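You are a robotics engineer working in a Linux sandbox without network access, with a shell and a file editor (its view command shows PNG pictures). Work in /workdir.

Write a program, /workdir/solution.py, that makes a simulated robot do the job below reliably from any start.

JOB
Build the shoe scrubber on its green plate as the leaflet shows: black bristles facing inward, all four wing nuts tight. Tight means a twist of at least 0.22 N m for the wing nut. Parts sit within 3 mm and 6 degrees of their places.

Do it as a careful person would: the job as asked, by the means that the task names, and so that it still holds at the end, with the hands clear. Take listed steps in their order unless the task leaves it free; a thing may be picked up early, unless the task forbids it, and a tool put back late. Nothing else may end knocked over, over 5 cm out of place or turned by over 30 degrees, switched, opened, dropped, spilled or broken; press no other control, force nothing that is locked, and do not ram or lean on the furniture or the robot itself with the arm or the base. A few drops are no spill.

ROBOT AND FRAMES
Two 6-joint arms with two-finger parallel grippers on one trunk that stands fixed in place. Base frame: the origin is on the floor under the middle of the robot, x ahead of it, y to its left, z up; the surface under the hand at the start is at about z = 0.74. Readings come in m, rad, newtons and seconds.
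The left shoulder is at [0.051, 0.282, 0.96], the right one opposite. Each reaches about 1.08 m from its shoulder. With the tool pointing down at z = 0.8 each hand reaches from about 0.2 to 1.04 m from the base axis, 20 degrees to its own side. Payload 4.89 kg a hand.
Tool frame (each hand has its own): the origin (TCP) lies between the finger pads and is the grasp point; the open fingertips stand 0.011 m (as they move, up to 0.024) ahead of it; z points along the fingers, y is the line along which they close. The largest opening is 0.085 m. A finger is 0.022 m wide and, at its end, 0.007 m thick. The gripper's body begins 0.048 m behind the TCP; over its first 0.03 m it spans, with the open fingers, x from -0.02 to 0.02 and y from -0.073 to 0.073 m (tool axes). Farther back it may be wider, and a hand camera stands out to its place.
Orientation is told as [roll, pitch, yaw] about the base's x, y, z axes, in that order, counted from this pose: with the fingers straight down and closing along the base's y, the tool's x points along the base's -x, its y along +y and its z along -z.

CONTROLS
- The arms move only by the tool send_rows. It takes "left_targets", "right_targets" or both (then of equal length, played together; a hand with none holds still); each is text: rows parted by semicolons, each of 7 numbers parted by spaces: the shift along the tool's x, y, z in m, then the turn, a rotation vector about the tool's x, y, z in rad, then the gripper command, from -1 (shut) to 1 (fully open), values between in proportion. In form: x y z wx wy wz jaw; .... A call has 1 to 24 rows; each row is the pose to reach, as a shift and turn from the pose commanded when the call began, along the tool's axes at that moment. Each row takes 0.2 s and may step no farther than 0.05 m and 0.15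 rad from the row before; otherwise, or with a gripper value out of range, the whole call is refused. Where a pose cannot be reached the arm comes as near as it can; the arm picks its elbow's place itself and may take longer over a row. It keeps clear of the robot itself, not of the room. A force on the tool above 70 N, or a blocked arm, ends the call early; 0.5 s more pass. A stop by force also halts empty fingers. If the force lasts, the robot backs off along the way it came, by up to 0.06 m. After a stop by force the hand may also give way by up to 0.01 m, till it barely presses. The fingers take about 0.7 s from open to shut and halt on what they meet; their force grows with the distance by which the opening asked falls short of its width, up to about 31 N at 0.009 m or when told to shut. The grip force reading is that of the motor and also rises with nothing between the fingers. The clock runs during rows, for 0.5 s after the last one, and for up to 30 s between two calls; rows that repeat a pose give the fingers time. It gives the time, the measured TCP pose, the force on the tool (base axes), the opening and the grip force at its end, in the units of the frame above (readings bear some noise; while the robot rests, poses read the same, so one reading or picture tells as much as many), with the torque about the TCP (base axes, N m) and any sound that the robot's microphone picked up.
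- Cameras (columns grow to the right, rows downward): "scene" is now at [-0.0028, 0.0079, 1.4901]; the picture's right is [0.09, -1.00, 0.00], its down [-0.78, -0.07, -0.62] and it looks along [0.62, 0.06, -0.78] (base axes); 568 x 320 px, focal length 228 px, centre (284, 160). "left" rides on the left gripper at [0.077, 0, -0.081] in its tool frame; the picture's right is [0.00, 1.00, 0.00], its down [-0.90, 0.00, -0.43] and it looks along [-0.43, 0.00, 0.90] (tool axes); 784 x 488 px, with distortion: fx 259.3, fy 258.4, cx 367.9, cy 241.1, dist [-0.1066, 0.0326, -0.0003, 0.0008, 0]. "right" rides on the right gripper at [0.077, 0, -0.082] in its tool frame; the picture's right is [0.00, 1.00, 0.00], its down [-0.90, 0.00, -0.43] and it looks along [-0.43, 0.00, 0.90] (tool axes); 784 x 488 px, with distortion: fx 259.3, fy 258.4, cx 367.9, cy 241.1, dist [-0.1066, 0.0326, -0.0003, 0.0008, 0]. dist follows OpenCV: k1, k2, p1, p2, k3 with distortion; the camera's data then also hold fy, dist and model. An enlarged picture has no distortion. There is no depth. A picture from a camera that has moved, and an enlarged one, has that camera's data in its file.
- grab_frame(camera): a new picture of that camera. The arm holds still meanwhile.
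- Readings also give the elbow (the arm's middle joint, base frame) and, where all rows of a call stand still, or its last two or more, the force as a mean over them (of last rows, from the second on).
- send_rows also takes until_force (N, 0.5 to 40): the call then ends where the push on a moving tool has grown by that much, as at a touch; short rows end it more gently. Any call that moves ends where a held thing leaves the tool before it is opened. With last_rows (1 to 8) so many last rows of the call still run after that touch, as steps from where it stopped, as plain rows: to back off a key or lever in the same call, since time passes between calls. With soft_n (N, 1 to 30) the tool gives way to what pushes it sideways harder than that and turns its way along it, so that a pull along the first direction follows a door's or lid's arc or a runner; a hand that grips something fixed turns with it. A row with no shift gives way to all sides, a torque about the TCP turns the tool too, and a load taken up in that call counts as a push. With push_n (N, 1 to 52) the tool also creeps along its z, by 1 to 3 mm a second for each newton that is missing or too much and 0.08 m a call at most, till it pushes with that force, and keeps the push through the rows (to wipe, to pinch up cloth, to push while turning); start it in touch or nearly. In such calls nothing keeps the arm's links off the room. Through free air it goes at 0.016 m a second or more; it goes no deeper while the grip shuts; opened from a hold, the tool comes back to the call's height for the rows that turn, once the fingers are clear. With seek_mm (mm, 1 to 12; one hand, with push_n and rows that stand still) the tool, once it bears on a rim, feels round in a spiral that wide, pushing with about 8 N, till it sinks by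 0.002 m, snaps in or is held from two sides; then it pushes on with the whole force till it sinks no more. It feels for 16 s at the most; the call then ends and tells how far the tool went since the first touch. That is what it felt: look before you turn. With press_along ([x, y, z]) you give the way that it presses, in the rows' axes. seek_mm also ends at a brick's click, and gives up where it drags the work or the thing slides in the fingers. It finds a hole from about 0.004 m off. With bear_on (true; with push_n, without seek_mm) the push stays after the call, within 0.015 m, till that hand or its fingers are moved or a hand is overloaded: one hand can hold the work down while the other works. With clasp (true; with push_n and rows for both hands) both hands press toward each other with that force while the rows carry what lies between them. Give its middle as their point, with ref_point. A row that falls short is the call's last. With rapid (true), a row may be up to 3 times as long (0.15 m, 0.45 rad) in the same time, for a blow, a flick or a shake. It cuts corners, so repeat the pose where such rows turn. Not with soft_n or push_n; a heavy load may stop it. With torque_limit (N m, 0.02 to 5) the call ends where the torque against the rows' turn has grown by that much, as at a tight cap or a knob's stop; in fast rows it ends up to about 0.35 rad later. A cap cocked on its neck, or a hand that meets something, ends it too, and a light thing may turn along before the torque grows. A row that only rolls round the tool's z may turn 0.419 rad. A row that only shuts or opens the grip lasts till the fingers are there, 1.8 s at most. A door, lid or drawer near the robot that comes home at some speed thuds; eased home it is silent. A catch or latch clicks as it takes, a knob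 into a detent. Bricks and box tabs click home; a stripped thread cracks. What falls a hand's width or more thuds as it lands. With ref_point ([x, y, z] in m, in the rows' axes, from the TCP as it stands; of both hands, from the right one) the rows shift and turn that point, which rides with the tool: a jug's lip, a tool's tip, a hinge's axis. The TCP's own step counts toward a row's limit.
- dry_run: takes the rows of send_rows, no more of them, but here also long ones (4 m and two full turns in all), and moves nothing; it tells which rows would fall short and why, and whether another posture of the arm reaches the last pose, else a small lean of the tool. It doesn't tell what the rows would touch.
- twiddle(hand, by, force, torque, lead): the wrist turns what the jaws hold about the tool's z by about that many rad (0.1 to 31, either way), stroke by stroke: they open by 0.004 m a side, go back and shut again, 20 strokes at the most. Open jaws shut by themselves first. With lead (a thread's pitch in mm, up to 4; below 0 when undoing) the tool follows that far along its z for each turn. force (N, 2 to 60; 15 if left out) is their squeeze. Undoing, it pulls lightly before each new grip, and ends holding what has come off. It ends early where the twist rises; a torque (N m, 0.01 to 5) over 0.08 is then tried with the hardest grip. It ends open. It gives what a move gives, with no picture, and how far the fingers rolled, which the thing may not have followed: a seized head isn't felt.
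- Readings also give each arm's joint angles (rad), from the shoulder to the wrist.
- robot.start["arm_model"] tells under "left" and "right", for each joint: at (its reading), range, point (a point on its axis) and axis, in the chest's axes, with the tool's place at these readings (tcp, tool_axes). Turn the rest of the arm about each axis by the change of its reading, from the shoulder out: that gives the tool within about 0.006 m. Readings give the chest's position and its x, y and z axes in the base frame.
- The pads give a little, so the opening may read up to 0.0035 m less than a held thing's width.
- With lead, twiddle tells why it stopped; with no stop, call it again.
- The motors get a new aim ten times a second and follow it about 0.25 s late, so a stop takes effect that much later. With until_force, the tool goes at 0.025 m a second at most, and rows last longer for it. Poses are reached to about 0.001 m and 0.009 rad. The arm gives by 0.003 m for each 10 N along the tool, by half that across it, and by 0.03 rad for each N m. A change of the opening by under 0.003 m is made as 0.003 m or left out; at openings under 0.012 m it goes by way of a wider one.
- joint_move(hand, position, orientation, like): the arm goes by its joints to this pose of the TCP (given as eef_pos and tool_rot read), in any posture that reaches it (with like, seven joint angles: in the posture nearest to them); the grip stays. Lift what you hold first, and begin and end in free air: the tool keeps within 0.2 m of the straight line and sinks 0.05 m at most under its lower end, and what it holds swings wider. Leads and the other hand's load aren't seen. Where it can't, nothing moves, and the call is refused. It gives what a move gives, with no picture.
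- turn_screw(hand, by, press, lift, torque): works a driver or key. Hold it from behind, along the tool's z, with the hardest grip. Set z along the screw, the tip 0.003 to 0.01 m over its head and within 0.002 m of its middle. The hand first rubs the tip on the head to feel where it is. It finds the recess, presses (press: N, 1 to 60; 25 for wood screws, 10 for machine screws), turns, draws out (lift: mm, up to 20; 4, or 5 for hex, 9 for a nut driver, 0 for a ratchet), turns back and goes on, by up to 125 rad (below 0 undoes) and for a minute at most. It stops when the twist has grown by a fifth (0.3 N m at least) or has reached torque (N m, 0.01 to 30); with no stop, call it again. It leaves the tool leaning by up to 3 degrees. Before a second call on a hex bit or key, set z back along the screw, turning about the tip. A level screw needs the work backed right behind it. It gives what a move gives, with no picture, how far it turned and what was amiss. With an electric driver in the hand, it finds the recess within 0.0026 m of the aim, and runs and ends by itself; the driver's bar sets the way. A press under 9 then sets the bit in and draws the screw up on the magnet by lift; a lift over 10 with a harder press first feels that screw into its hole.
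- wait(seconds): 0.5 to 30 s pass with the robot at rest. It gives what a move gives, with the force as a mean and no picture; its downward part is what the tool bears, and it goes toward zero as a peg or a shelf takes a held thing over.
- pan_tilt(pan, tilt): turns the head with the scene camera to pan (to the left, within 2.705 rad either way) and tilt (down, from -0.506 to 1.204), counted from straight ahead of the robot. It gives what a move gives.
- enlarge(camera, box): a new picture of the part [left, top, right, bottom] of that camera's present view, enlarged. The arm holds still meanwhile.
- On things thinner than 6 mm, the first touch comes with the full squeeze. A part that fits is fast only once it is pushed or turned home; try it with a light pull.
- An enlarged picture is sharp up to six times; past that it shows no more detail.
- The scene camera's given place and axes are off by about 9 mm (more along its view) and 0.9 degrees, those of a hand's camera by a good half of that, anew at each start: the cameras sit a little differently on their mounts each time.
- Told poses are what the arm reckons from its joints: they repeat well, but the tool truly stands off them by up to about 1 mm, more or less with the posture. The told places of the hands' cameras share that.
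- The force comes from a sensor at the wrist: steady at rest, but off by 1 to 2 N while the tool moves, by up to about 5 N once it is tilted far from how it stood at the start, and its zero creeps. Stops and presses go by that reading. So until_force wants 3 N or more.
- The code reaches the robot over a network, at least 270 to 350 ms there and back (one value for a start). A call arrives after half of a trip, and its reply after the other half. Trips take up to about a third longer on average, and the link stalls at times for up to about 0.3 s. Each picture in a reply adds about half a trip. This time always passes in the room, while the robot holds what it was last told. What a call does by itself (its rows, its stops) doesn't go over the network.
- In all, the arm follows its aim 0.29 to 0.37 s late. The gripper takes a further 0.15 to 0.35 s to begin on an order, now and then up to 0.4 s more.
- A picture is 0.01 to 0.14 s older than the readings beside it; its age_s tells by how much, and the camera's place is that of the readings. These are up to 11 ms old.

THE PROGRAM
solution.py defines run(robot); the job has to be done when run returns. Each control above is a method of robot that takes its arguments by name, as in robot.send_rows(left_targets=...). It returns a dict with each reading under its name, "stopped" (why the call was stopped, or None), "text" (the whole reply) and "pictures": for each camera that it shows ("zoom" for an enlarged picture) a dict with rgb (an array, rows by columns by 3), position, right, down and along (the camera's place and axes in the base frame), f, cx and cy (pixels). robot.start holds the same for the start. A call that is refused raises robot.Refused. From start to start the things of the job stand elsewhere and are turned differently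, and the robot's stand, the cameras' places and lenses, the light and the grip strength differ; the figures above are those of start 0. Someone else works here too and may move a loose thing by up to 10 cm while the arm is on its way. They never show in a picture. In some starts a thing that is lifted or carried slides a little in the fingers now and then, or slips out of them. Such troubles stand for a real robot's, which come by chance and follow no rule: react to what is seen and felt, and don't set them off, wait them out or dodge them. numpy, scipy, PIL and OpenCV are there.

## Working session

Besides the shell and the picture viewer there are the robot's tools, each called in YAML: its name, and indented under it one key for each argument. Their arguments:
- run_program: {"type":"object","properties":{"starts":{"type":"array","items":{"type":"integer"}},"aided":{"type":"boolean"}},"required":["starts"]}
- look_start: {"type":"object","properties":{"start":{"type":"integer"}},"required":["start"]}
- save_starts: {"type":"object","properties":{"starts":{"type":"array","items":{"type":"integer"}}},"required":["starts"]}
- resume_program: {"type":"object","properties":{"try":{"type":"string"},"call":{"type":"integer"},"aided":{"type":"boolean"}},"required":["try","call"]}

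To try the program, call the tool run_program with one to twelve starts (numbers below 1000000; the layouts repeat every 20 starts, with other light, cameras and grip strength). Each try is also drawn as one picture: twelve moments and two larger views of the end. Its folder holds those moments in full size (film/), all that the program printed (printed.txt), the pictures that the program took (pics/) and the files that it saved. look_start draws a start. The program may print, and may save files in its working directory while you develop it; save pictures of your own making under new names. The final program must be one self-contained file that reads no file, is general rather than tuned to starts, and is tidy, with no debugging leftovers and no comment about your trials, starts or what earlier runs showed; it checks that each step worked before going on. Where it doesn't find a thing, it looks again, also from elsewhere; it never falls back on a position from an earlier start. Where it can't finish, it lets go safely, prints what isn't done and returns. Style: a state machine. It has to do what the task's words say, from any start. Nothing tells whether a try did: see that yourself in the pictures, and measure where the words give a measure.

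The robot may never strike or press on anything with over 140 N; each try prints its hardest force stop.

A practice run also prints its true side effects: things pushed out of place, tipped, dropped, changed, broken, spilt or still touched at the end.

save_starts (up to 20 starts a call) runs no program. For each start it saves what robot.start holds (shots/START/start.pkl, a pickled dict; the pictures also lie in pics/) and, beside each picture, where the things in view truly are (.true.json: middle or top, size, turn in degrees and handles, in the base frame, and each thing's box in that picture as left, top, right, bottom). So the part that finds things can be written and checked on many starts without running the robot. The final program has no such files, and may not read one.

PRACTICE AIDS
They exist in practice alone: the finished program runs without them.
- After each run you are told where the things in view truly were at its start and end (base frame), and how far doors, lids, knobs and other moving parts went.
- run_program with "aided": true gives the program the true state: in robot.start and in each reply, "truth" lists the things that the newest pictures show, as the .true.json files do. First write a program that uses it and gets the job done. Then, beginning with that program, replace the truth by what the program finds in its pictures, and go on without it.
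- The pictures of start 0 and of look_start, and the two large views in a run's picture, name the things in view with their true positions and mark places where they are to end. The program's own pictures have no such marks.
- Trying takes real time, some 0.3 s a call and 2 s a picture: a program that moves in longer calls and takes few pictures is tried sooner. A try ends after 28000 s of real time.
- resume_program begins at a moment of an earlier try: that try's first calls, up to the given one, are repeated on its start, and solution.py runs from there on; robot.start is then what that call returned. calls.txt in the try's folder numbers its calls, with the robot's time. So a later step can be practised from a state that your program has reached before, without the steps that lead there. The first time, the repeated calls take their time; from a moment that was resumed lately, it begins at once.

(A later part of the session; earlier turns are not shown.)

```bash
cd /workdir; cat dev/p1_shapes.py dev/p2_vision.py
```

```text
"""Builds the shoe scrubber: red brushes, scraper bars, sleeves, side brushes, wing nuts.

Poses are 4 x 4 matrices in the base frame, lengths are metres (shapes are drawn in mm).
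"""
from contextlib import suppress
from functools import cached_property, lru_cache
from itertools import product

import cv2
import numpy as np
from scipy.optimize import least_squares
from scipy.spatial import cKDTree
from scipy.spatial.transform import Rotation

MM = 0.001
PI = np.pi
X, Y, Z = np.eye(3)
TABLE = 0.74


class Trouble(Exception):
    """A step did not go as planned; the state machine decides what to do about it."""


# ---------------------------------------------------------------- poses

def frame(rotation=np.eye(3), place=(0, 0, 0)):
    pose = np.eye(4)
    pose[:3, :3], pose[:3, 3] = rotation, place
    return pose


def shift(*place):
    return frame(place=np.ravel(place))


def turn(vector):
    return frame(Rotation.from_rotvec(vector).as_matrix())


def apply(pose, points):
    return np.asarray(points) @ pose[:3, :3].T + pose[:3, 3]


def inverse(pose):
    return np.linalg.inv(pose)


def twist(pose):
    """Shift and rotation vector of a pose, as six numbers."""
    return np.r_[pose[:3, 3], Rotation.from_matrix(pose[:3, :3]).as_rotvec()]


def untwist(six):
    return shift(six[:3]) @ turn(six[3:])


def gap(a, b):
    """Distance and angle between two poses."""
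    six = twist(inverse(a) @ b)
    return np.linalg.norm(six[:3]), np.linalg.norm(six[3:])


def about(point, vector):
    """A turn about an axis through the point."""
    return shift(point) @ turn(vector) @ shift(-np.asarray(point))


def unit(v):
    return v / np.maximum(np.linalg.norm(v, axis=-1, keepdims=True), 1e-12)


def grid(*axes):
    return np.stack(np.meshgrid(*axes, indexing='ij'), -1).reshape(-1, len(axes))


DOWN = frame(np.diag([-1.0, 1.0, -1.0]))


# ---------------------------------------------------------------- shapes

class Prism:
    """A convex outline (mm, anticlockwise) drawn out from z0 to z1."""

    def __init__(self, outline, z0, z1, colour=None, pose=np.eye(4), smooth=False, sharpness=1.0):
        self.outline = np.array(outline, float) * MM
        self.z0, self.z1, self.pose = z0 * MM, z1 * MM, pose
        self.colour, self.smooth, self.sharpness = colour, smooth, sharpness
        count = len(self.outline)
        low, high = (np.c_[self.outline, np.full(count, z)] for z in (self.z0, self.z1))
        self.low, self.high = apply(pose, low), apply(pose, high)
        sides = np.cross(unit(np.roll(low, -1, 0) - low), Z)
        self.normals = np.vstack([sides, -Z, Z]) @ pose[:3, :3].T
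        self.offsets = np.sum(self.normals * np.vstack([self.low, self.low[0], self.high[0]]), 1)

    def edges(self, step):
        """Rows of point, tangent, both faces' normals, smooth flag and weight."""
        rows, count = [], len(self.outline)
        for i in range(count):
            j = (i + 1) % count
            for a, b, face, smooth in ((self.low[i], self.low[j], count, False),
                                       (self.high[i], self.high[j], count + 1, False),
                                       (self.low[j], self.high[j], j, self.smooth)):
                n = max(1, round(np.linalg.norm(b - a) / step))
                for k in range(n):
                    rows.append(np.r_[a + (b - a) * (k + 0.5) / n, unit(b - a), self.normals[i],
                                      self.normals[face], smooth, self.sharpness])
        return np.array(rows)

    def faces(self, step):
        """Rows of point and normal, spread over the surface."""
        rows, count = [], len(self.outline)

        def spread(a, b):
            n = max(1, round(np.max(np.abs(b - a)) / step))
            return a + np.multiply.outer((np.arange(n) + 0.5) / n, b - a)
        for i in range(count):
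            for p in spread(self.outline[i], self.outline[(i + 1) % count]):
                rows += [np.r_[apply(self.pose, np.r_[p, z]), self.normals[i]]
                         for z in spread(self.z0, self.z1)]
        for p in grid(*map(spread, self.outline.min(0), self.outline.max(0))):
            for z, face in ((self.z0, count), (self.z1, count + 1)):
                point = apply(self.pose, np.r_[p, z])
                if np.all(self.normals @ point - self.offsets < 1e-6):
                    rows.append(np.r_[point, self.normals[face]])
        return np.array(rows)

    def span(self, origins, ways, shrink=0.0):
        """Where the lines origin + t * way enter and leave the prism."""
        rate = ways @ self.normals.T
        rate = np.where(np.abs(rate) < 1e-9, 1e-9, rate)
        t = (self.offsets - shrink - origins @ self.normals.T) / rate
        return np.where(rate < 0, t, -np.inf).max(1), np.where(rate > 0, t, np.inf).min(1)


def box(x0, x1, y0, y1, z0, z1, colour=None, **more):
    return Prism([(x0, y0), (x1, y0), (x1, y1), (x0, y1)], z0, z1, colour, **more)


def rod(x, y, radius, z0, z1, colour=None, sides=24, **more):
    angles = np.arange(sides) * 2 * PI / sides
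    radius = radius * 2 / (1 + np.cos(PI / sides))
    outline = np.c_[x + radius * np.cos(angles), y + radius * np.sin(angles)]
    return Prism(outline, z0, z1, colour, smooth=True, **more)


def ring(x, y, z, radius, facing=1, weight=1.0, count=20):
    """Edge rows of a circle (mm) that lies in a face, such as a hole's rim."""
    angles = (np.arange(count) + 0.5) * 2 * PI / count
    out = np.c_[np.cos(angles), np.sin(angles), np.zeros(count)]
    tail = np.tile(np.r_[facing * Z, facing * Z, 0, weight], (count, 1))
    return np.c_[(np.array([x, y, z]) + radius * out) * MM, np.cross(Z, out), tail]


class Shape:
    """A rigid thing made of prisms, with sample points on its edges and faces."""

    def __init__(self, prisms, rings=(), step=4 * MM):
        self.prisms = prisms
        self.corners = np.vstack([np.vstack([p.low, p.high]) for p in prisms])
        self.middle = (self.corners.min(0) + self.corners.max(0)) / 2
        self.radius = np.linalg.norm(self.corners - self.middle, axis=1).max()
        edges = np.vstack([p.edges(step) for p in prisms])
        a, b, c = (self.contains(edges[:, :3] + 0.1 * MM * (i * edges[:, 6:9] + j * edges[:, 9:12]))
                   for i, j in ((1, 1), (1, -1), (-1, 1)))
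        self.edges = np.vstack([edges[(a == (b | c)) & ~(b & c) | (edges[:, 12] > 0)], *rings])
        faces = [p.faces(1.5 * step) for p in prisms]
        self.faces = np.vstack(faces)
        self.colours = np.concatenate([[p.colour] * len(f) for p, f in zip(prisms, faces)])

    def contains(self, points, margin=0.0):
        return np.any([np.all(points @ p.normals.T - p.offsets < margin, 1) for p in self.prisms], 0)

    def hides(self, points, eye):
        """Which points this shape hides from the eye (all in the shape's frame)."""
        hidden = np.zeros(len(points), bool)
        ways = unit(eye - points)
        near = np.linalg.norm(np.cross(self.middle - points, ways), axis=1) < self.radius
        if near.any():
            points, ways = points[near], ways[near]
            reach = np.linalg.norm(eye - points, axis=1)
            for prism in self.prisms:
                enter, leave = prism.span(points, ways, 0.15 * MM)
                hidden[near] |= (enter < leave) & (leave > 0) & (enter < reach)
        return hidden


UPRIGHT = turn(X * PI / 2)      # makes a prism's outline stand in the x-z plane
ACROSS = frame(np.array([Y, Z, X]).T)      # the same for the y-z plane
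STUDS = [(x, y) for x in (-93, 93) for y in (-83, 83)]
PINS = [(x, y) for x in (0, -50, 50) for y in (-83, 83)]
PLATE_TOP, PIN_TOP, COLLAR_TOP, STUD_TOP = 10, 17, 18, 98
WING = [(6.3, 3.0), (11.5, 4.5), (19.2, 12.3), (19.2, 18.5), (17, 21.4), (11.5, 20.7), (6.3, 11.5)]


def plate_outline():
    arc = np.linspace(0, PI / 2, 5)
    return [(sx * 110 + 10 * np.cos(a + k * PI / 2), sy * 98 + 10 * np.sin(a + k * PI / 2))
            for k, (sx, sy) in enumerate(((1, 1), (-1, 1), (-1, -1), (1, -1))) for a in arc]


SHAPES = {
    'plate': Shape(
        [Prism(plate_outline(), 0, PLATE_TOP, 'green', smooth=True, sharpness=0.3)]
        + [rod(x, y, 11, PLATE_TOP, COLLAR_TOP, 'green', 16, sharpness=0.3) for x, y in STUDS]
        + [rod(x, y, 4, COLLAR_TOP, STUD_TOP - 2.5, 'steel', 16, sharpness=0.6) for x, y in STUDS]
        + [rod(x, y, 4, PLATE_TOP, PIN_TOP - 2, 'steel', 12, sharpness=0.1) for x, y in PINS],
        [ring(x, y, STUD_TOP, 3) for x, y in STUDS] + [ring(x, y, PIN_TOP, 2.8) for x, y in PINS],
        step=8 * MM),
    'tray': Shape(
        [box(-140, 140, -125, 125, 0, 9, 'board')]
        + [rod(-110, y, 3.5, 9, 21, 'board', 8, sharpness=0.1) for y in (-93, -31, 31, 93)], step=8 * MM),
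    'red brush': Shape(
        [box(-71, 71, -16, 16, 0, 20, 'wood', sharpness=0.6), box(-96, -71, -16, 16, 0, 7, 'wood'),
         box(71, 96, -16, 16, 0, 7, 'wood'), box(-66, 66, -13, 13, 20, 40, 'red', sharpness=0.05)],
        [ring(x, 0, z, 4.5, facing) for x in (-83, 83) for z, facing in ((7, 1), (0, -1))]),
    'scraper bar': Shape(
        [box(-106, 106, -10, 10, 0, 4, 'steel'), box(-45, 45, -2, 2, 4, 34, 'steel')],
        [ring(x, 0, z, 4.6, facing) for x in (-93, 93) for z, facing in ((4, 1), (0, -1))]),
    'sleeve': Shape(
        [rod(0, 0, 9.4, 0, 30, 'black', 32)],
        [ring(0, 0, z, 4.6, facing, 0.7) for z, facing in ((30, 1), (0, -1))], step=2 * MM),
    'side brush': Shape(
        [box(-100, 100, -13, 13, 0, 30, 'wood'), box(-65, 65, 13, 40, 4, 26, 'black', sharpness=0.05)],
        [ring(x, 0, z, 4.6, facing) for x in (-83, 83) for z, facing in ((30, 1), (0, -1))]),
    'wing nut': Shape(
        [rod(0, 0, 7.7, 0, 11.5, 'brass', 32)]
        + [Prism(WING, -1.7, 1.7, 'brass', turn(Z * a) @ UPRIGHT) for a in (0, PI)],
        [ring(0, 0, z, 4.6, facing, 0.5) for z, facing in ((11.5, 1), (0, -1))], step=1.5 * MM),
}


def fingertip(width):
    """How far the fingertips stand ahead of the TCP at this opening."""
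    return np.sqrt(0.0575 ** 2 - (width / 2 - 0.0055) ** 2) - 0.033


@lru_cache(maxsize=None)
def gripper(opening):
    """Prisms of the fingers and of the rest of the hand at this opening (whole mm)."""
    half, tip = opening / 2, fingertip(opening * MM) / MM
    pad = [(-11, tip - 37.5), (11, tip - 37.5), (11, tip - 3), (8, tip), (-8, tip), (-11, tip - 3)]
    elbow = (66 + half / 10, -60 - 0.7 * half)
    link = [(half, tip - 39), (min(half, 10), -75), (elbow[0], elbow[1] - 8), elbow,
            (half + 33, tip - 43), (half + 14, tip - 37)]
    link = cv2.convexHull(np.float32(link))[:, 0]
    fingers, hand = [], []
    for side in (np.eye(4), turn(Z * PI)):
        fingers.append(Prism(pad, -half - 7, -half, pose=side @ UPRIGHT))
        fingers.append(box(-7, 7, half + 7, half + 14, tip - 38, tip - 6, pose=side))
        hand.append(Prism(link, -17, 17, pose=side @ ACROSS))
    camera = [(65, -93), (75, -115), (100, -103), (90, -81)]
    hand += [box(-20, 20, -36, 36, -100, -47), rod(0, 0, 39, -200, -99, sides=12),
             box(-54, -30, -15, 15, -119, -81), Prism(camera, -14, 14, pose=UPRIGHT)]
    return fingers, hand


@lru_cache(maxsize=None)
def gripper_outline(opening):
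    """The part of the hand that stands in its own camera's picture."""
    fingers, hand = gripper(opening)
    return Shape(fingers + hand[:3], step=0.1)


# ---------------------------------------------------------------- pictures

# Bounds of log(red / green), log(blue / green) and log(green), each counted from the table's.
COLOURS = {
    'brass': ((0.05, 0.55), (-3.0, -0.6), (-2.0, 1.0)),
    'wood': ((0.24, 0.48), (-0.6, -0.28), (-1.7, 0.5)),
    'red': ((0.3, 1.5), (-0.45, 0.1), (-3.5, -0.7)),
    'black': ((-0.11, 0.2), (-0.24, 0.15), (-3.5, -0.6)),
    'board': ((0.1, 0.24), (-0.38, -0.13), (-0.9, 0.7)),
    'green': ((-1.0, -0.12), (-0.5, -0.1), (-1.6, 0.3)),
    'steel': ((-0.3, 0.16), (-0.23, 0.08), (-1.1, 1.0)),
    'paper': ((0.035, 0.17), (-0.17, 0.0), (0.1, 1.2)),
    'table': ((-0.06, 0.035), (-0.035, 0.06), (-0.9, 0.5)),
}


def told_pose(picture):
    u, _, v = np.linalg.svd(np.array([picture['right'], picture['down'], picture['along']]).T)
    return frame(u @ v, picture['position'])


class Camera:
    """A camera with what calibration finds: fix mends its mount, bias the frame that its place is told in."""

    def __init__(self, robot, name):
        self.robot, self.name = robot, name
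        self.lens = robot.start['pictures'][name]
        self.fix, self.bias = np.eye(4), np.eye(4)
        self.table_colour = None

    def pixels(self, pose, points):
        """Where points lie in the camera's plain, distorted picture."""
        local = apply(inverse(pose), points)
        flat = local[:, :2] / np.maximum(local[:, 2:], 0.02)
        squared = np.minimum(np.sum(flat ** 2, 1, keepdims=True), 4)
        k1, k2 = self.lens.get('dist', (0, 0))[:2]
        flat = flat * (1 + k1 * squared + k2 * squared ** 2)
        return flat * (self.lens['f'], self.lens.get('fy', self.lens['f'])) + (self.lens['cx'], self.lens['cy'])

    def enlarge(self, pose, points, margin):
        size = np.array(self.lens['rgb'].shape[1::-1], float)
        padded = (np.reshape(points, (-1, 1, 3)) + margin * np.vstack([np.eye(3), -np.eye(3)])).reshape(-1, 3)
        pixels = np.clip(self.pixels(pose @ self.fix, padded), 0, size)
        low, high = pixels.min(0), pixels.max(0)
        half = size / 2 * max(np.max((high - low) / size), 1 / 6)
        middle = np.clip((low + high) / 2, half, size - half)
        area = [int(round(v)) for v in (*(middle - half), *(middle + half))]
        return Shot(self.robot.enlarge(camera=self.name, box=area)['pictures']['zoom'], self)

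    def learn_table(self, shot, plate):
        """Takes the table's colour from the bare stretch in front of the plate."""
        pixels = shot.project(plate[:3, 3] + grid(np.linspace(-0.27, -0.16, 20), np.linspace(-0.12, 0.12, 30), [0]))
        if shot.holds(pixels).sum() < 50:
            raise Trouble('the table in front of the plate is out of view')
        self.table_colour = np.median(sample(shot.rgb, pixels[None, shot.holds(pixels)])[0], 0)


class Shot:
    """An undistorted picture with the pose of its camera."""

    def __init__(self, picture, camera):
        self.rgb = np.float32(picture['rgb'])
        self.size = np.array(self.rgb.shape[1::-1])
        self.camera, self.told = camera, told_pose(picture)
        self.f, self.centre = picture['f'], np.array([picture['cx'], picture['cy']]) - 0.5
        self.screens = []

    @property
    def pose(self):
        return self.camera.bias @ self.told @ self.camera.fix

    def project(self, points):
        pose = self.pose
        local = (points - pose[:3, 3]) @ pose[:3, :3]
        return self.f * local[..., :2] / np.maximum(local[..., 2:], 1e-3) + self.centre

    def on_level(self, pixels, z):
        """The points at height z that these pixels show."""
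        pose = self.pose
        rays = np.c_[(pixels - self.centre) / self.f, np.ones(len(pixels))] @ pose[:3, :3].T
< truncated lines 345-367 >
...np.log((cv2.GaussianBlur(self.rgb, (0, 0), 1.0) + 8)
                                  / (self.camera.table_colour + 8)).transpose(2, 0, 1)
        hues = np.dstack([red - green, blue - green, green])
        table = cv2.inRange(hues, *np.transpose(COLOURS['table'])) > 0
        if table.mean() > 0.05:
            hues[..., 2] -= np.percentile(green[table], 70)
        masks = {name: cv2.inRange(hues, *np.transpose(bounds)) // 255 for name, bounds in COLOURS.items()}
        for name in ('wood', 'board'):      # where glare clips the red, only the lack of blue is left to go by
            least, most = COLOURS[name][1]
            masks[name] |= (self.rgb[..., 0] > 245) & (least < hues[..., 1]) & (hues[..., 1] < most + 0.03)
        near_brass = cv2.distanceTransform(1 - masks['brass'], cv2.DIST_L2, 3) < 0.01 / self.table_pixel
        masks['brass'] |= near_brass & ((self.rgb[..., :2].min(2) > 238) | (hues[..., 1] < -0.5))
        return masks

    @cached_property
    def ridges(self):
        """For eight directions, how near each pixel is to an edge that faces that way."""
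        dx, dy = (np.int16(250 * cv2.Sobel(self.tones, cv2.CV_32F, *order)) for order in ((1, 0), (0, 1)))
        edges = cv2.Canny(dx, dy, 350 * self.grain, 700 * self.grain, L2gradient=True) > 0
        dx, dy = np.float32(dx), np.float32(dy)
        facing = np.arctan2(np.sum(2 * dx * dy, 2), np.sum(dx ** 2 - dy ** 2, 2))
        slack = max(2.0, 1.2 * MM / self.table_pixel)
        away = [cv2.distanceTransform(np.uint8(~edges | (np.cos(facing - k * PI / 4) < 0.75)), cv2.DIST_L2, 3)
                for k in range(8)]
        return np.float16(np.exp(-np.square(np.minimum(away, 50) / slack)))

    def holds(self, pixels, border=3):
        return np.all((pixels >= border) & (pixels < self.size - 1 - border), -1)

    def sees(self, points, screens=()):
        """Which points are in the picture and not behind the hand or the given things."""
        seen = self.holds(self.project(points))
        for shape, pose in (*self.screens, *screens):
            back = inverse(pose)
            seen[seen] = ~shape.hides(apply(back, points[seen]), apply(back, self.pose[:3, 3]))
        return seen


def sample(image, pixels):
    pixels = np.float32(pixels)
    return cv2.remap(image, pixels[..., 0], pixels[..., 1], cv2.INTER_LINEAR, borderMode=cv2.BORDER_REPLICATE)


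def green_patch(shot, z):
    """Middle, sides and turn of the largest green area, taken to lie at height z."""
    red, green, blue = cv2.GaussianBlur(shot.rgb, (0, 0), 1.5).transpose(2, 0, 1) + 4
    mask = np.uint8((green > 1.25 * red) & (green > 1.08 * blue))
    outlines = cv2.findContours(cv2.morphologyEx(mask, cv2.MORPH_OPEN, np.ones((3, 3))),
                                cv2.RETR_EXTERNAL, cv2.CHAIN_APPROX_NONE)[0]
    if not outlines:
        return None
    points = shot.on_level(max(outlines, key=cv2.contourArea)[:, 0], z)
    middle, sides, angle = cv2.minAreaRect(np.float32(points[:, :2]))
    return np.array(middle), np.array(sides), np.radians(angle)


def disc_response(shot, centre, radius, reach, step):
    """How much like a bright level disc the places round the centre look."""
    count = round((reach + 2 * radius) / step)
    axis = np.arange(-count, count + 1) * step
    points = centre + np.stack([*np.meshgrid(axis, axis), np.zeros((len(axis),) * 2)], -1)
    patch = sample(shot.rgb[..., 0], shot.project(points))
    inner = axis[np.abs(axis) < 1.7 * radius]
    depth = radius - np.hypot(*np.meshgrid(inner, inner))
    kernel = depth * np.exp(-(depth / max(0.0005, 2 * step)) ** 2)
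    kernel = np.where(kernel > 0, kernel / kernel[kernel > 0].sum(), -kernel / kernel[kernel < 0].sum())
    keep = np.abs(axis) <= reach
    return cv2.filter2D(patch, -1, np.float32(kernel))[keep][:, keep], points[keep][:, keep] - centre


MARKS = np.array([(x, y, PIN_TOP) for x, y in PINS] + [(x, y, STUD_TOP) for x, y in STUDS]) * MM
SEAM = np.array([0.01, 0, 0.004])       # between the shut fingers, on the camera's side (tool frame)
MARK_RADII = [2.8 * MM] * len(PINS) + [3 * MM] * len(STUDS)


def find_marks(shot, plate, reach):
    """Pixels of the tops of pins and studs, as (index, pixel, contrast)."""
    marks = apply(plate, MARKS)
    seen = np.flatnonzero(shot.sees(marks))
    if reach > 0.003:
        seen = seen[seen < len(PINS)]
        if len(seen) < 4:
            return []
        answers = [disc_response(shot, marks[k], MARK_RADII[k], reach, 0.0005) for k in seen]
        total = sum(cv2.dilate(np.sqrt(np.maximum(r, 0)), np.ones((7, 7))) for r, _ in answers)
        total = cv2.blur(total, (7, 7))
        marks = marks + answers[0][1].reshape(-1, 3)[total.argmax()]
    found = []
    for k in seen:
        response, offsets = disc_response(shot, marks[k], MARK_RADII[k], min(reach, 0.003), 0.0001)
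        found.append((k, shot.project(marks[k] + offsets.reshape(-1, 3)[response.argmax()]), response.max()))
    return found


def rough_plate(shot):
    """The plate's pose in one picture of an uncalibrated camera; its pins tell which way it lies."""
    patch = green_patch(shot, TABLE + PLATE_TOP * MM)
    if not patch:
        raise Trouble('the plate is not under the hand')
    poses = [shift(*patch[0], TABLE) @ turn((patch[2] + yaw) * Z) for yaw in (0, PI / 2)]
    return max(poses, key=lambda pose: sum(contrast for _, _, contrast in find_marks(shot, pose, 0.02)))


def find_seam(shot, tool):
    """The pixel between the shut fingers: amid their grey pads, where the picture mirrors itself best."""
    step, reach = 0.05 * MM, 160
    points = SEAM + grid([0], np.arange(-2 * reach, 2 * reach + 1) * step, np.linspace(-0.008, 0.008, 17))
    tones = sample(shot.tones, shot.project(apply(tool, points)).reshape(-1, 17, 2)).mean((1, 2))
    windows = np.lib.stride_tricks.sliding_window_view(tones, 2 * reach + 1)
    pads = np.abs(np.abs(np.arange(-reach, reach + 1) * step) - 3.3 * MM) < 2.5 * MM
    rough = np.argmax(windows[:, pads].mean(1) - windows[:, ~pads].mean(1))
    slopes = np.diff(windows)
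    match = -np.sum(slopes * slopes[:, ::-1], 1) * (np.abs(np.arange(len(windows)) - rough) * step < MM)
    return shot.project(apply(tool, SEAM + (match.argmax() - reach) * step * Y))


def calibrate(camera, shots, plate, fingers, tool):
    """Finds the camera's true place from views of the plate and one of the shut fingers, taken at the pose tool.

    Returns the plate's pose and the misfit.
    """
    start, six, misfit = plate, twist(camera.fix), np.inf
    guess = np.zeros(4)

    def plate_at(v):
        return shift(v[:3]) @ start @ turn(v[3] * Z)
    for reach in (0.02, 0.002, 0.001):
        found = [find_marks(shot, plate, reach) for shot in shots]
        if min(map(len, found)) < 4:
            return plate, np.inf
        seam = find_seam(fingers, tool)

        def residuals(v):
            camera.fix = untwist(v[:6])
            marks, errors = apply(plate_at(v[6:]), MARKS), [v[:3] / 0.05, v[3:6] / 0.1]
            errors.append([(fingers.project(apply(tool, SEAM)) - seam)[0] * (reach < 0.01)])
            for shot, hits in zip(shots, found):
                points = marks[[k for k, _, _ in hits]]
                scale = np.linalg.norm(points - shot.told[:3, 3], axis=1, keepdims=True) / shot.f / MM
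                errors.append(((shot.project(points) - [pixel for _, pixel, _ in hits]) * scale).ravel())
            return np.concatenate(errors)
        result = least_squares(residuals, np.r_[six, guess], loss='soft_l1', f_scale=0.3, x_scale=MM)
        six, guess = result.x[:6], result.x[6:]
        plate, misfit = plate_at(guess), np.percentile(np.abs(residuals(result.x)[6:]), 80) * MM
    return plate, misfit


# ---------------------------------------------------------------- fitting shapes to pictures

def outline(shape, pose, shot, screens=()):
    """The edge points of a shape that a picture shows, their normals in it, weights, and which run lengthwise."""
    eye, edges = apply(inverse(pose), shot.pose[:3, 3]), shape.edges
    view = unit(eye - edges[:, :3])
    a, b = np.sum(view * edges[:, 6:9], 1), np.sum(view * edges[:, 9:12], 1)
    keep = np.where(edges[:, 12] > 0, a * b < 0, np.maximum(a, b) > 0.03)
    keep[keep] = shot.sees(apply(pose, edges[keep, :3]), screens)
    keep[keep] = ~shape.hides(edges[keep, :3], eye)
    edges, crease = edges[keep], (np.minimum(a, b) > 0)[keep]
    points = apply(pose, edges[:, :3])
    along = shot.project(points + 0.1 * MM * edges[:, 3:6] @ pose[:3, :3].T) - shot.project(points)
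    length = np.linalg.norm(along, axis=1) * shot.pixel_size(points) / (0.1 * MM)
    weights = edges[:, 13] * np.minimum(length, 1) * np.where(crease, 0.6, 1)
    return points, unit(along[:, ::-1] * (1, -1)), weights, np.abs(edges[:, 3]) > 0.99


def nearest_edges(shot, points, normals, reach):
    """How far (m) along the normals the likeliest edges lie, and how clear they are (0 to 1)."""
    size = shot.pixel_size(points)
    spread = np.maximum(reach / size, 1.0)[:, None]
    steps = np.linspace(-2.5, 2.5, int(np.clip(10 * np.median(spread), 11, 61)) | 1)
    line = shot.project(points)[:, None] + (spread * steps)[..., None] * normals[:, None]
    across, beside = normals[:, None], normals[:, None, ::-1] * (1.2, -1.2)
    slope = np.linalg.norm(sum(sample(shot.tones, line + across + k * beside)
                               - sample(shot.tones, line - across + k * beside) for k in (-1, 0, 1)), axis=2) / 3
    left, middle, right = slope[:, :-2], slope[:, 1:-1], slope[:, 2:]
    clear = (middle >= left) * (middle > right) * np.clip(middle / shot.grain - 0.5, 0, None)
    rows = np.arange(len(points))
    best = np.argmax(np.minimum(clear, 12) ** 0.5 * np.exp(-steps[1:-1] ** 2 / 2), 1)
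    left, middle, right = left[rows, best], middle[rows, best], right[rows, best]
    fine = np.clip((right - left) / np.maximum(4 * middle - 2 * left - 2 * right, 1e-6), -0.5, 0.5)
    return (steps[best + 1] + fine * (steps[1] - steps[0])) * spread[:, 0] * size, np.minimum(clear[rows, best], 1)


def fit(shape, pose, shots, doubt, axes=None, screens=(), reaches=(2.5, 2, 1.5, 1, 0.7, 0.5, 0.4)):
    """Moves a shape till its edges lie on those in the pictures, which may disagree a little.

    doubt gives the six expected errors of the pose along and about the axes (level ones if left out).
    Returns the pose and the share of the visible edges that the pictures bear out.
    """
    axes = shift(apply(pose, shape.middle)) if axes is None else axes
    local, back, share = inverse(axes) @ pose, inverse(axes), 0.0
    slack = [0.002 * np.linalg.norm(axes[:3, 3] - shot.told[:3, 3]) * (len(shots) > 1) + 1e-6 for shot in shots]
    prior = np.diag(1 / np.square(np.r_[doubt, np.repeat(slack, 3)]))
    state = np.zeros(len(prior))
    for reach in np.array(reaches) * MM:
        normal, pull, met, shown = prior.copy(), -prior @ state, np.zeros(2), np.zeros(2)
        for k, shot in enumerate(shots):
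            own = np.r_[0:6, 6 + 3 * k:9 + 3 * k]
            points, normals, weights, lengthwise = outline(shape, shift(state[own[6:]]) @ pose, shot, screens)
            if len(points) < 5:
                continue
            errors, clear = nearest_edges(shot, points, normals, reach)
            ways, rays, along = normals @ shot.pose[:3, :2].T, points - shot.pose[:3, 3], shot.pose[:3, 2]
            ways = unit(ways - np.outer(np.sum(ways * rays, 1) / (rays @ along), along))
            turned = ways @ axes[:3, :3]
            rates = np.c_[turned, np.cross(apply(back, points) - state[:3], turned), ways]
            noise = np.maximum(reach, 0.8 * shot.pixel_size(points))
            trust = weights * clear / (1 + (errors / noise) ** 2) ** 2 / noise ** 2 / 4
            normal[np.ix_(own, own)] += rates.T @ (rates * trust[:, None])
            pull[own] += rates.T @ (errors * trust)
            met += np.bincount(lengthwise, weights * clear * (np.abs(errors) < 1.8 * noise), 2)
            shown += np.bincount(lengthwise, weights, 2)
        state += np.linalg.solve(normal, pull)
        pose = axes @ untwist(state[:6]) @ local
        share = min(met.sum() / (shown.sum() + 1), met[0] / (shown[0] + 1) + 0.1)
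    return pose, share


def fit_widely(shape, rough, shots, doubt, screens, ways):
    """Fits a shape as above; a poor match is tried anew from the rough pose shifted by each of the ways."""
    best = rough, 0
    for way in sorted(ways, key=np.linalg.norm):
        found = fit(shape, shift(way) @ rough, shots, doubt, screens=screens)
        best = found if found[1] > best[1] + 0.05 else best
        if best[1] > 0.55:
            break
    return best


def surface(shape, pose, shot, screens=()):
    """The points of a shape's faces that a picture shows, with their materials."""
    eye, faces = apply(inverse(pose), shot.pose[:3, 3]), shape.faces
    keep = np.sum(unit(eye - faces[:, :3]) * faces[:, 3:], 1) > 0.3
    keep[keep] = ~shape.hides(faces[keep, :3], eye)
    keep[keep] = shot.sees(apply(pose, faces[keep, :3]), screens)
    return apply(pose, faces[keep, :3]), shape.colours[keep]


def look_up(shot, image, points, *layer):
    """The image's values where the points appear; nothing outside the picture."""
    pixels = shot.project(points)
    columns, rows = np.moveaxis(np.clip(pixels + 0.5, 0, shot.size - 1).astype(int), -1, 0)
    return image[(*layer, rows, columns)] * shot.holds(pixels, 0)


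def likeness(shape, pose, shots, screens=()):
    """The share of a shape's visible surface that has the right colour, and the number of points tried."""
    right = tried = 0
    for shot in shots:
        points, colours = surface(shape, pose, shot, screens)
        right += sum(look_up(shot, shot.masks[name], points[colours == name]).sum() for name in set(colours))
        tried += len(points)
    return right / max(tried, 1), tried


def search(shape, poses, shifts, shot, count):
    """The best few of the poses, each at its best shift, by edges and colours in one picture."""
    found = []
    for pose in poses:
        points, normals, weights, _ = outline(shape, pose, shot)
        faces, colours = surface(shape, pose, shot)
        if weights.sum() < 10 or len(faces) < 5:
            continue
        some = np.searchsorted(np.cumsum(weights), (np.arange(110) + 0.5) / 110 * weights.sum())
        facing = np.round(np.arctan2(normals[some, 1], normals[some, 0]) * 8 / PI).astype(int) % 8
        score = look_up(shot, shot.ridges, points[some] + shifts[:, None], facing).mean(1, np.float32)
        faces, colours = faces[::len(faces) // 50 + 1], colours[::len(faces) // 50 + 1]
        tint = sum(look_up(shot, shot.masks[name], faces[colours == name] + shifts[:, None]).sum(1)
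                   for name in set(colours)) / len(faces)
        score *= tint
        found.append((score.max(), shift(shifts[score.argmax()]) @ pose))
    return sorted(found, key=lambda pair: -pair[0])[:count]
```

```bash
cd /workdir; sed -n 60,112p dev/p2_vision.py; cat dev/p2b_find.py
```

```text
class Shot:
    """An undistorted picture with the pose of its camera."""

    def __init__(self, picture, camera):
        self.rgb = np.float32(picture['rgb'])
        self.size = np.array(self.rgb.shape[1::-1])
        self.camera, self.told = camera, told_pose(picture)
        self.f, self.centre = picture['f'], np.array([picture['cx'], picture['cy']]) - 0.5
        self.screens = []

    @property
    def pose(self):
        return self.camera.bias @ self.told @ self.camera.fix

    def project(self, points):
        pose = self.pose
        local = (points - pose[:3, 3]) @ pose[:3, :3]
        return self.f * local[..., :2] / np.maximum(local[..., 2:], 1e-3) + self.centre

    def on_level(self, pixels, z):
        """The points at height z that these pixels show."""
        pose = self.pose
        rays = np.c_[(pixels - self.centre) / self.f, np.ones(len(pixels))] @ pose[:3, :3].T
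        return pose[:3, 3] + rays * ((z - pose[2, 3]) / np.minimum(rays[:, 2:], -1e-3))

    def pixel_size(self, point):
        return np.linalg.norm(point - self.told[:3, 3], axis=-1) / self.f

    @property
    def table_pixel(self):
        return (self.told[2, 3] - TABLE) / self.f

    @cached_property
    def tones(self):
        return np.log(cv2.GaussianBlur(self.rgb, (0, 0), 0.8) + 20)

    @cached_property
    def grain(self):
        """The least step in tone that counts as an edge."""
        steps = np.linalg.norm(self.tones[::3, 2:] - self.tones[::3, :-2], axis=2)
        return max(0.04, 3.5 * np.median(steps))

    @cached_property
    def masks(self):
        """For each material, where the picture has its colour."""
        red, green, blue = np.log((cv2.GaussianBlur(self.rgb, (0, 0), 1.0) + 8)
                                  / (self.camera.table_colour + 8)).transpose(2, 0, 1)
        hues = np.dstack([red - green, blue - green, green])
        table = cv2.inRange(hues, *np.transpose(COLOURS['table'])) > 0
        if table.mean() > 0.05:
            hues[..., 2] -= np.percentile(green[table], 70)
        masks = {name: cv2.inRange(hues, *np.transpose(bounds)) // 255 for name, bounds in COLOURS.items()}
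        for name in ('wood', 'board'):      # where glare clips the red, only the lack of blue is left to go by


# ---------------------------------------------------------------- finding things

class Thing:
    def __init__(self, kind, pose):
        self.kind, self.shape, self.pose = kind, SHAPES[kind], pose
        self.failures, self.doubted = 0, False

    @property
    def middle(self):
        return apply(self.pose, self.shape.middle)

    @property
    def corners(self):
        return apply(self.pose, self.shape.corners)


def screens_of(things, but=None):
    return [(thing.shape, thing.pose) for thing in things if thing is not but and thing.kind != 'tray']


def top_of(things, places):
    """The height of the table or of the highest of the things at each place."""
    tops = np.full(len(places), TABLE)
    for thing in things:
        for prism in thing.shape.prisms:
            corners = apply(thing.pose, np.vstack([prism.low, prism.high]))[:, :2]
            near = np.all((places[:, :2] > corners.min(0)) & (places[:, :2] < corners.max(0)), 1)
            enter, leave = prism.span(apply(inverse(thing.pose), places[near] * (1, 1, 0)), thing.pose[2:3, :3])
            tops[near] = np.maximum(tops[near], np.where(enter < leave, leave, 0))
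    return tops


# The ways a part can lie, as turns from upright. A nut on its side mostly rolls till a wing touches down.
NUT_ROLLS = (0.307, -0.307)
RESTS = {
    'red brush': [turn(a * PI / 2 * X) for a in range(4)],
    'side brush': [turn(a * PI / 2 * X) for a in range(4)],
    'scraper bar': [turn(a * X) for a in (0, 1.83, -1.83)],
    'sleeve': [turn(a * PI / 2 * X) for a in range(2)],
    'wing nut': [np.eye(4), *(turn(PI / 2 * X) @ turn(a * Z) for a in (*NUT_ROLLS, 0)), turn(2.15 * X), turn(PI * X)],
}
# Small parts may also lean on an edge, at any angle.
ASKEW = {**RESTS, 'sleeve': [turn(a * PI / 12 * X) for a in range(12)],
         'wing nut': [turn(a * PI / 8 * X) @ turn(b * PI / 8 * Z) for a in range(9) for b in range(8)]}
TELLTALES = {'side brush': 'black', 'red brush': 'red', 'wing nut': 'brass', 'sleeve': 'black', 'scraper bar': 'steel'}
SMALL = ('sleeve', 'wing nut')


def resting(kind, rotation, place, level):
    """The pose of a thing, turned so, that touches a level with its middle over the place."""
    shape = SHAPES[kind]
    pose = rotation @ shift(-shape.middle)
    return shift(*place[:2], level - apply(pose, shape.corners)[:, 2].min()) @ pose


def rested(kind, pose):
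    """The same pose, levelled where it is within the pictures' error of a way to rest."""
    middle = SHAPES[kind].middle
    if kind == 'sleeve':
        pose = pose @ about(middle, PI * X * (pose[2, 2] < 0))
        pose = pose @ turn(-np.arctan2(pose[2, 0], pose[2, 1]) * Z * (pose[2, 2] < 0.9))
    for rest in RESTS[kind]:
        for up in (rest[2, :3], rest[2, :3] * (1, -1, 1)):
            if up @ pose[2, :3] > np.cos(0.035 if kind == 'scraper bar' else 0.06):
                return pose @ about(middle, np.cross(up, pose[2, :3]))
    return pose


def covered(shot, screens, grow):
    """The pixels that the hand and the known things take up."""
    mask = np.zeros(shot.rgb.shape[:2], np.uint8)
    for shape, pose in (*shot.screens, *screens):
        for prism in shape.prisms:
            pixels = np.clip(shot.project(apply(pose, np.vstack([prism.low, prism.high]))), -9000, 9000)
            cv2.fillConvexPoly(mask, cv2.convexHull(np.int32(pixels + 0.5)), 1)
    return cv2.dilate(mask, np.ones((2 * grow + 1,) * 2, np.uint8)) > 0


def blobs(kind, shot, masks, known):
    """Where patches of a kind's colour lie outside the masking things: place, direction and room for search."""
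    shape, size = SHAPES[kind], shot.table_pixel
    mask = shot.masks[TELLTALES[kind]] & ~covered(shot, screens_of(masks), round(2.5 * MM / size))
    width = round((2 if kind == 'wing nut' else 7) * MM / size) | 1
    mask = cv2.morphologyEx(mask, cv2.MORPH_CLOSE, np.ones((5, 5)))
    mask = cv2.morphologyEx(mask, cv2.MORPH_OPEN, np.ones((width, width)))
    least, most = {'wing nut': (80, 3000), 'sleeve': (120, 4000)}.get(kind, (1400, 20000))
    count, labels, stats, _ = cv2.connectedComponentsWithStats(mask)
    for k in range(1, count):
        if least < stats[k, 4] * (size / MM) ** 2 < most:
            pixels = np.argwhere(labels == k)[:, ::-1]
            ray = shot.on_level(np.tile(pixels.mean(0), (45, 1)), TABLE + np.arange(88, -1, -2)[:, None] * MM)
            level = ray[np.argmax(ray[:, 2] < top_of(known, ray) + MM), 2]
            points = shot.on_level(pixels, level + min(shape.middle[2], 0.02))
            spreads, axes = np.linalg.eigh(np.cov(points[:, :2].T))
            yield points.mean(0), np.arctan2(axes[1, 1], axes[0, 1]), np.sqrt(12 * spreads[::-1])


def streaks(shot, known):
    """Long straight edges beside grey that no known thing explains, told as blobs tells its patches."""
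    busy = covered(shot, screens_of(known), 3)
    for tray in (thing for thing in known if thing.kind == 'tray'):
        rim = np.int32(shot.project(apply(tray.pose, tray.shape.prisms[0].high)))
        busy |= cv2.polylines(np.zeros(busy.shape, np.uint8), [np.clip(rim, -9000, 9000)], True, 1, 7) > 0
    grey = np.uint8(np.clip(128 + 250 * (shot.tones[..., 2] - np.median(shot.tones[..., 2])) / 2, 0, 255))
    lines = cv2.createLineSegmentDetector().detect(grey)[0]
    plain = cv2.dilate(shot.masks['steel'] & ~shot.masks['table'], np.ones((5, 5)))
    for ends in () if lines is None else lines.reshape(-1, 2, 2):
        a, b = shot.on_level(ends, TABLE + 0.012)
        along = np.linspace(a, b, 20)
        if (0.04 < np.linalg.norm(b - a) < 0.225 and look_up(shot, busy, along).mean() < 0.4
                and look_up(shot, plain, along).mean() > 0.5):
            yield (a + b) / 2, np.arctan2(*(b - a)[1::-1]), np.array([np.linalg.norm(b - a), 0])


def settle(kind, pose, shots, screens, doubt=(0.004,) * 3 + (0.1,) * 3):
    """Fits a thing from a rough pose; returns its pose and how well the pictures bear it out (0 to 1)."""
    pose, share = fit(SHAPES[kind], pose, shots, doubt, screens=screens)
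    return pose, share * likeness(SHAPES[kind], pose, shots, screens)[0]


def still_there(thing, shots, others):
    """Whether the pictures show a thing where it was, or do not show that place."""
    pose, quality = settle(thing.kind, thing.pose, shots, screens_of(others))
    if quality > 0.55:
        thing.pose = rested(thing.kind, pose)
    return quality > 0.55 or likeness(thing.shape, thing.pose, shots, screens_of(others))[1] < 10


def identify(kind, clue, shots, known, rests):
    """The likeliest pose of a thing that lies at a clue in one of these ways, and how well the pictures bear it out."""
    place, way, (length, breadth) = clue
    shape, screens = SHAPES[kind], screens_of(known)
    if kind in SMALL:
        yaws = np.arange(0, PI if kind == 'sleeve' else 2 * PI, PI / 12)
        reach = [np.arange(-r, r, 0.0015) for r in (max(0.009, v / 2 - 0.005) for v in (length, breadth))]
    else:
        yaws = way + (np.array([0, -0.025, 0.025]) if kind == 'scraper bar' else
                      np.array([0, -0.05, 0.05, -0.1, 0.1]) if length > 2.2 * breadth else np.arange(0, PI, 0.06))
        along = (0.23 - length) / 2 if kind == 'scraper bar' else 0.012 + abs(length - 0.135) / 2
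        reach = [np.arange(-along, along, 0.0025), np.arange(-0.027, 0.027, 0.0015)]
    shifts = apply(turn(way * Z), grid(*reach, [0]))
    ends = place + np.outer([-1, 1], [np.cos(way), np.sin(way), 0]) * shape.radius
    shots = [shot for shot in shots if shot.sees(np.linspace(*ends, 5)).sum() > 1]
    if not shots:
        return None, 0
    best = max(shots, key=lambda shot: shot.sees(np.linspace(*ends, 9)).sum()
               - np.linalg.norm((place - shot.told[:3, 3])[:2]))
    levels, counts = np.unique(top_of(known, place + shifts).round(3), return_counts=True)
    levels = levels[np.argsort(-counts)[:2]]
    poses = [resting(kind, turn(yaw * Z) @ rest, place, level) for level in levels
             for k, rest in enumerate(rests) for yaw in (yaws[:1] if (kind, k) == ('sleeve', 0) else yaws)]
    tries = [settle(kind, pose, shots, screens)
             for score, pose in search(shape, poses, shifts, best, 4 + len(poses) // 200) if score > 0.2]
    return max(tries, key=lambda pair: pair[1], default=(None, 0))


def examine(thing, shots, known):
    """A roughly known thing's pose from close views, and how well they bear it out."""
    kind, middle = thing.kind, thing.shape.middle
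    size = {'scraper bar': (0.21, 0), 'sleeve': (0, 0), 'wing nut': (0, 0)}.get(kind, (0.135, 0))
    tries = [settle(kind, thing.pose @ about(middle, roll * X), shots, screens_of(known)) for roll in (0, 0.17, -0.17)]
    clue = thing.middle, np.arctan2(*thing.pose[1::-1, 0]), size
    tries.append(identify(kind, clue, shots, known, RESTS[kind]))
    if kind in SMALL and max(quality for _, quality in tries) < 0.7:
        tries.append(identify(kind, clue, shots, known, ASKEW[kind]))
    tries = [(rested(kind, pose), quality) for pose, quality in tries if quality > 0]
    return max(tries, key=lambda pair: pair[1] + 0.04 * (pair[0][2, 2] > 0.9999), default=(thing.pose, 0))


MAP_X, MAP_Y = np.arange(0.1, 1.3, 0.004), np.arange(-0.8, 0.85, 0.004)


def top_view(shots, colours, level):
    """For each colour, a map of the level: 1 where the sharpest pictures show it, nan where none looks."""
    places, votes, total = grid(MAP_X, MAP_Y, [level]), 0, 0
    for shot in shots:
        weight = look_up(shot, ~covered(shot, (), 4), places) / shot.table_pixel ** 2
        votes = votes + weight * np.array([look_up(shot, shot.masks[name], places) for name in colours])
        total = total + weight
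    return (votes / np.where(total > 0, total, np.nan)).reshape(len(colours), len(MAP_X), -1)


def find_boards(kind, shots, known=()):
    """The plates or trays that the pictures show as large patches of their colour, or where they were known to be."""
    shape, roughs, found = SHAPES[kind], [thing.pose for thing in known if thing.kind == kind], []
    mask = np.uint8(top_view(shots, [shape.prisms[0].colour], TABLE + 0.009)[0] > 0.45)
    mask = cv2.morphologyEx(cv2.morphologyEx(mask, cv2.MORPH_OPEN, np.ones((2, 2))), cv2.MORPH_CLOSE, np.ones((7, 7)))
    for contour in cv2.findContours(mask, cv2.RETR_EXTERNAL, cv2.CHAIN_APPROX_SIMPLE)[0]:
        middle, sides, angle = cv2.minAreaRect(np.float32([(MAP_X[i], MAP_Y[j]) for j, i in contour[:, 0]]))
        for yaw, size in ((np.radians(angle), sides), (np.radians(angle + 90), sides[::-1])):
            if 0.18 < min(sides) and max(sides) < 0.36 and (kind == 'plate' or abs(np.cos(yaw)) > 0.7):
                rough = shift(*middle, TABLE) @ turn(((yaw + PI / 2) % PI - PI / 2) * Z)
                excess = np.array(size) / 2 - shape.corners.max(0)[:2]
                roughs += [rough @ shift(corner)
                           for corner in grid(*[(-v, v) if abs(v) > 0.005 else (0,) for v in excess], [0])]
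    tries = [fit(shape, rough, shots, (0.01, 0.01, 2e-4, 1e-3, 1e-3, 0.05), reaches=(8, 6, 4, 2.5, 1.5, 1, 0.7))
             for rough in roughs]
    for pose, share in sorted(tries, key=lambda pair: -pair[1]):
        if share > 0.35 and all(gap(pose, thing.pose)[0] > 0.2 for thing in found):
            found.append(Thing(kind, pose))
    return found


def overlaps(thing, others):
    """Whether a thing would take up the same room as one of the others."""
    points = apply(thing.pose, thing.shape.faces[:, :3])
    return any(other.shape.contains(apply(inverse(other.pose), points), 0.002).mean() > 0.25 for other in others
               if other.kind != 'tray' and np.linalg.norm(other.middle - thing.middle) < other.shape.radius + 0.02)


def find(kind, shots, known, doubted, allowed, most):
    """Up to so many further things of a kind, in places that are allowed; at last also askew or on other things.

    A match counts for less where a doubted thing was taken to be.
    """
    found, tried, guesses = [], [], []
    flat, askew = RESTS[kind], ASKEW[kind]
    rounds = [(False, flat, 0.7)] * 3 + [(False, askew, 0.7), (True, flat, 0.7), (True, askew, 0.55)]
    for everywhere, rests, least in rounds:
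        masks = [thing for thing in known + found
                 if not everywhere or thing.kind == 'tray' or TELLTALES.get(thing.kind) == TELLTALES[kind]]
        clues = [clue for shot in shots for clue in (streaks(shot, masks) if kind == 'scraper bar'
                                                     else blobs(kind, shot, masks, known)) if allowed(clue[0])]
        for clue in sorted(clues, key=lambda clue: -clue[2][0]):
            if (any(np.linalg.norm(clue[0] - place) < 0.006 for place, ways in tried if ways is rests)
                    or any(thing.shape.contains(apply(inverse(thing.pose), [clue[0]]), 0.012)[0]
                           for quality, thing in guesses if quality > 0.7 and thing not in found)):
                continue
            tried.append((clue[0], rests))
            pose, quality = identify(kind, clue, shots, known + found, rests)
            if quality > 0.55:
                guess = Thing(kind, rested(kind, pose))
                guesses.append((quality - 0.15 * overlaps(guess, doubted), guess))
        for quality, thing in sorted(guesses, key=lambda pair: -pair[0]):
            if len(found) < most and quality > least and not overlaps(thing, known + found):
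                found.append(thing)
        if len(found) == most:
            break
    return found


def find_on_posts(seat, plate, shots, known):
    """A part that has slid down over the seat's pins or studs by itself, in a list; else an empty one."""
    shape, poses = SHAPES[seat.kind], seat.poses(plate)[:12 if seat.kind == 'wing nut' else 1]
    heights = np.outer(np.arange(0, seat.drop, 0.002), Z)
    tries = [settle(seat.kind, pose, shots, screens_of(known))
             for shot in shots for score, pose in search(shape, poses, heights, shot, 1) if score > 0.3]
    pose, quality = max(tries, key=lambda pair: pair[1], default=(None, 0))
    return [Thing(seat.kind, pose)] if quality > 0.55 and not overlaps(Thing(seat.kind, pose), known[1:]) else []
```

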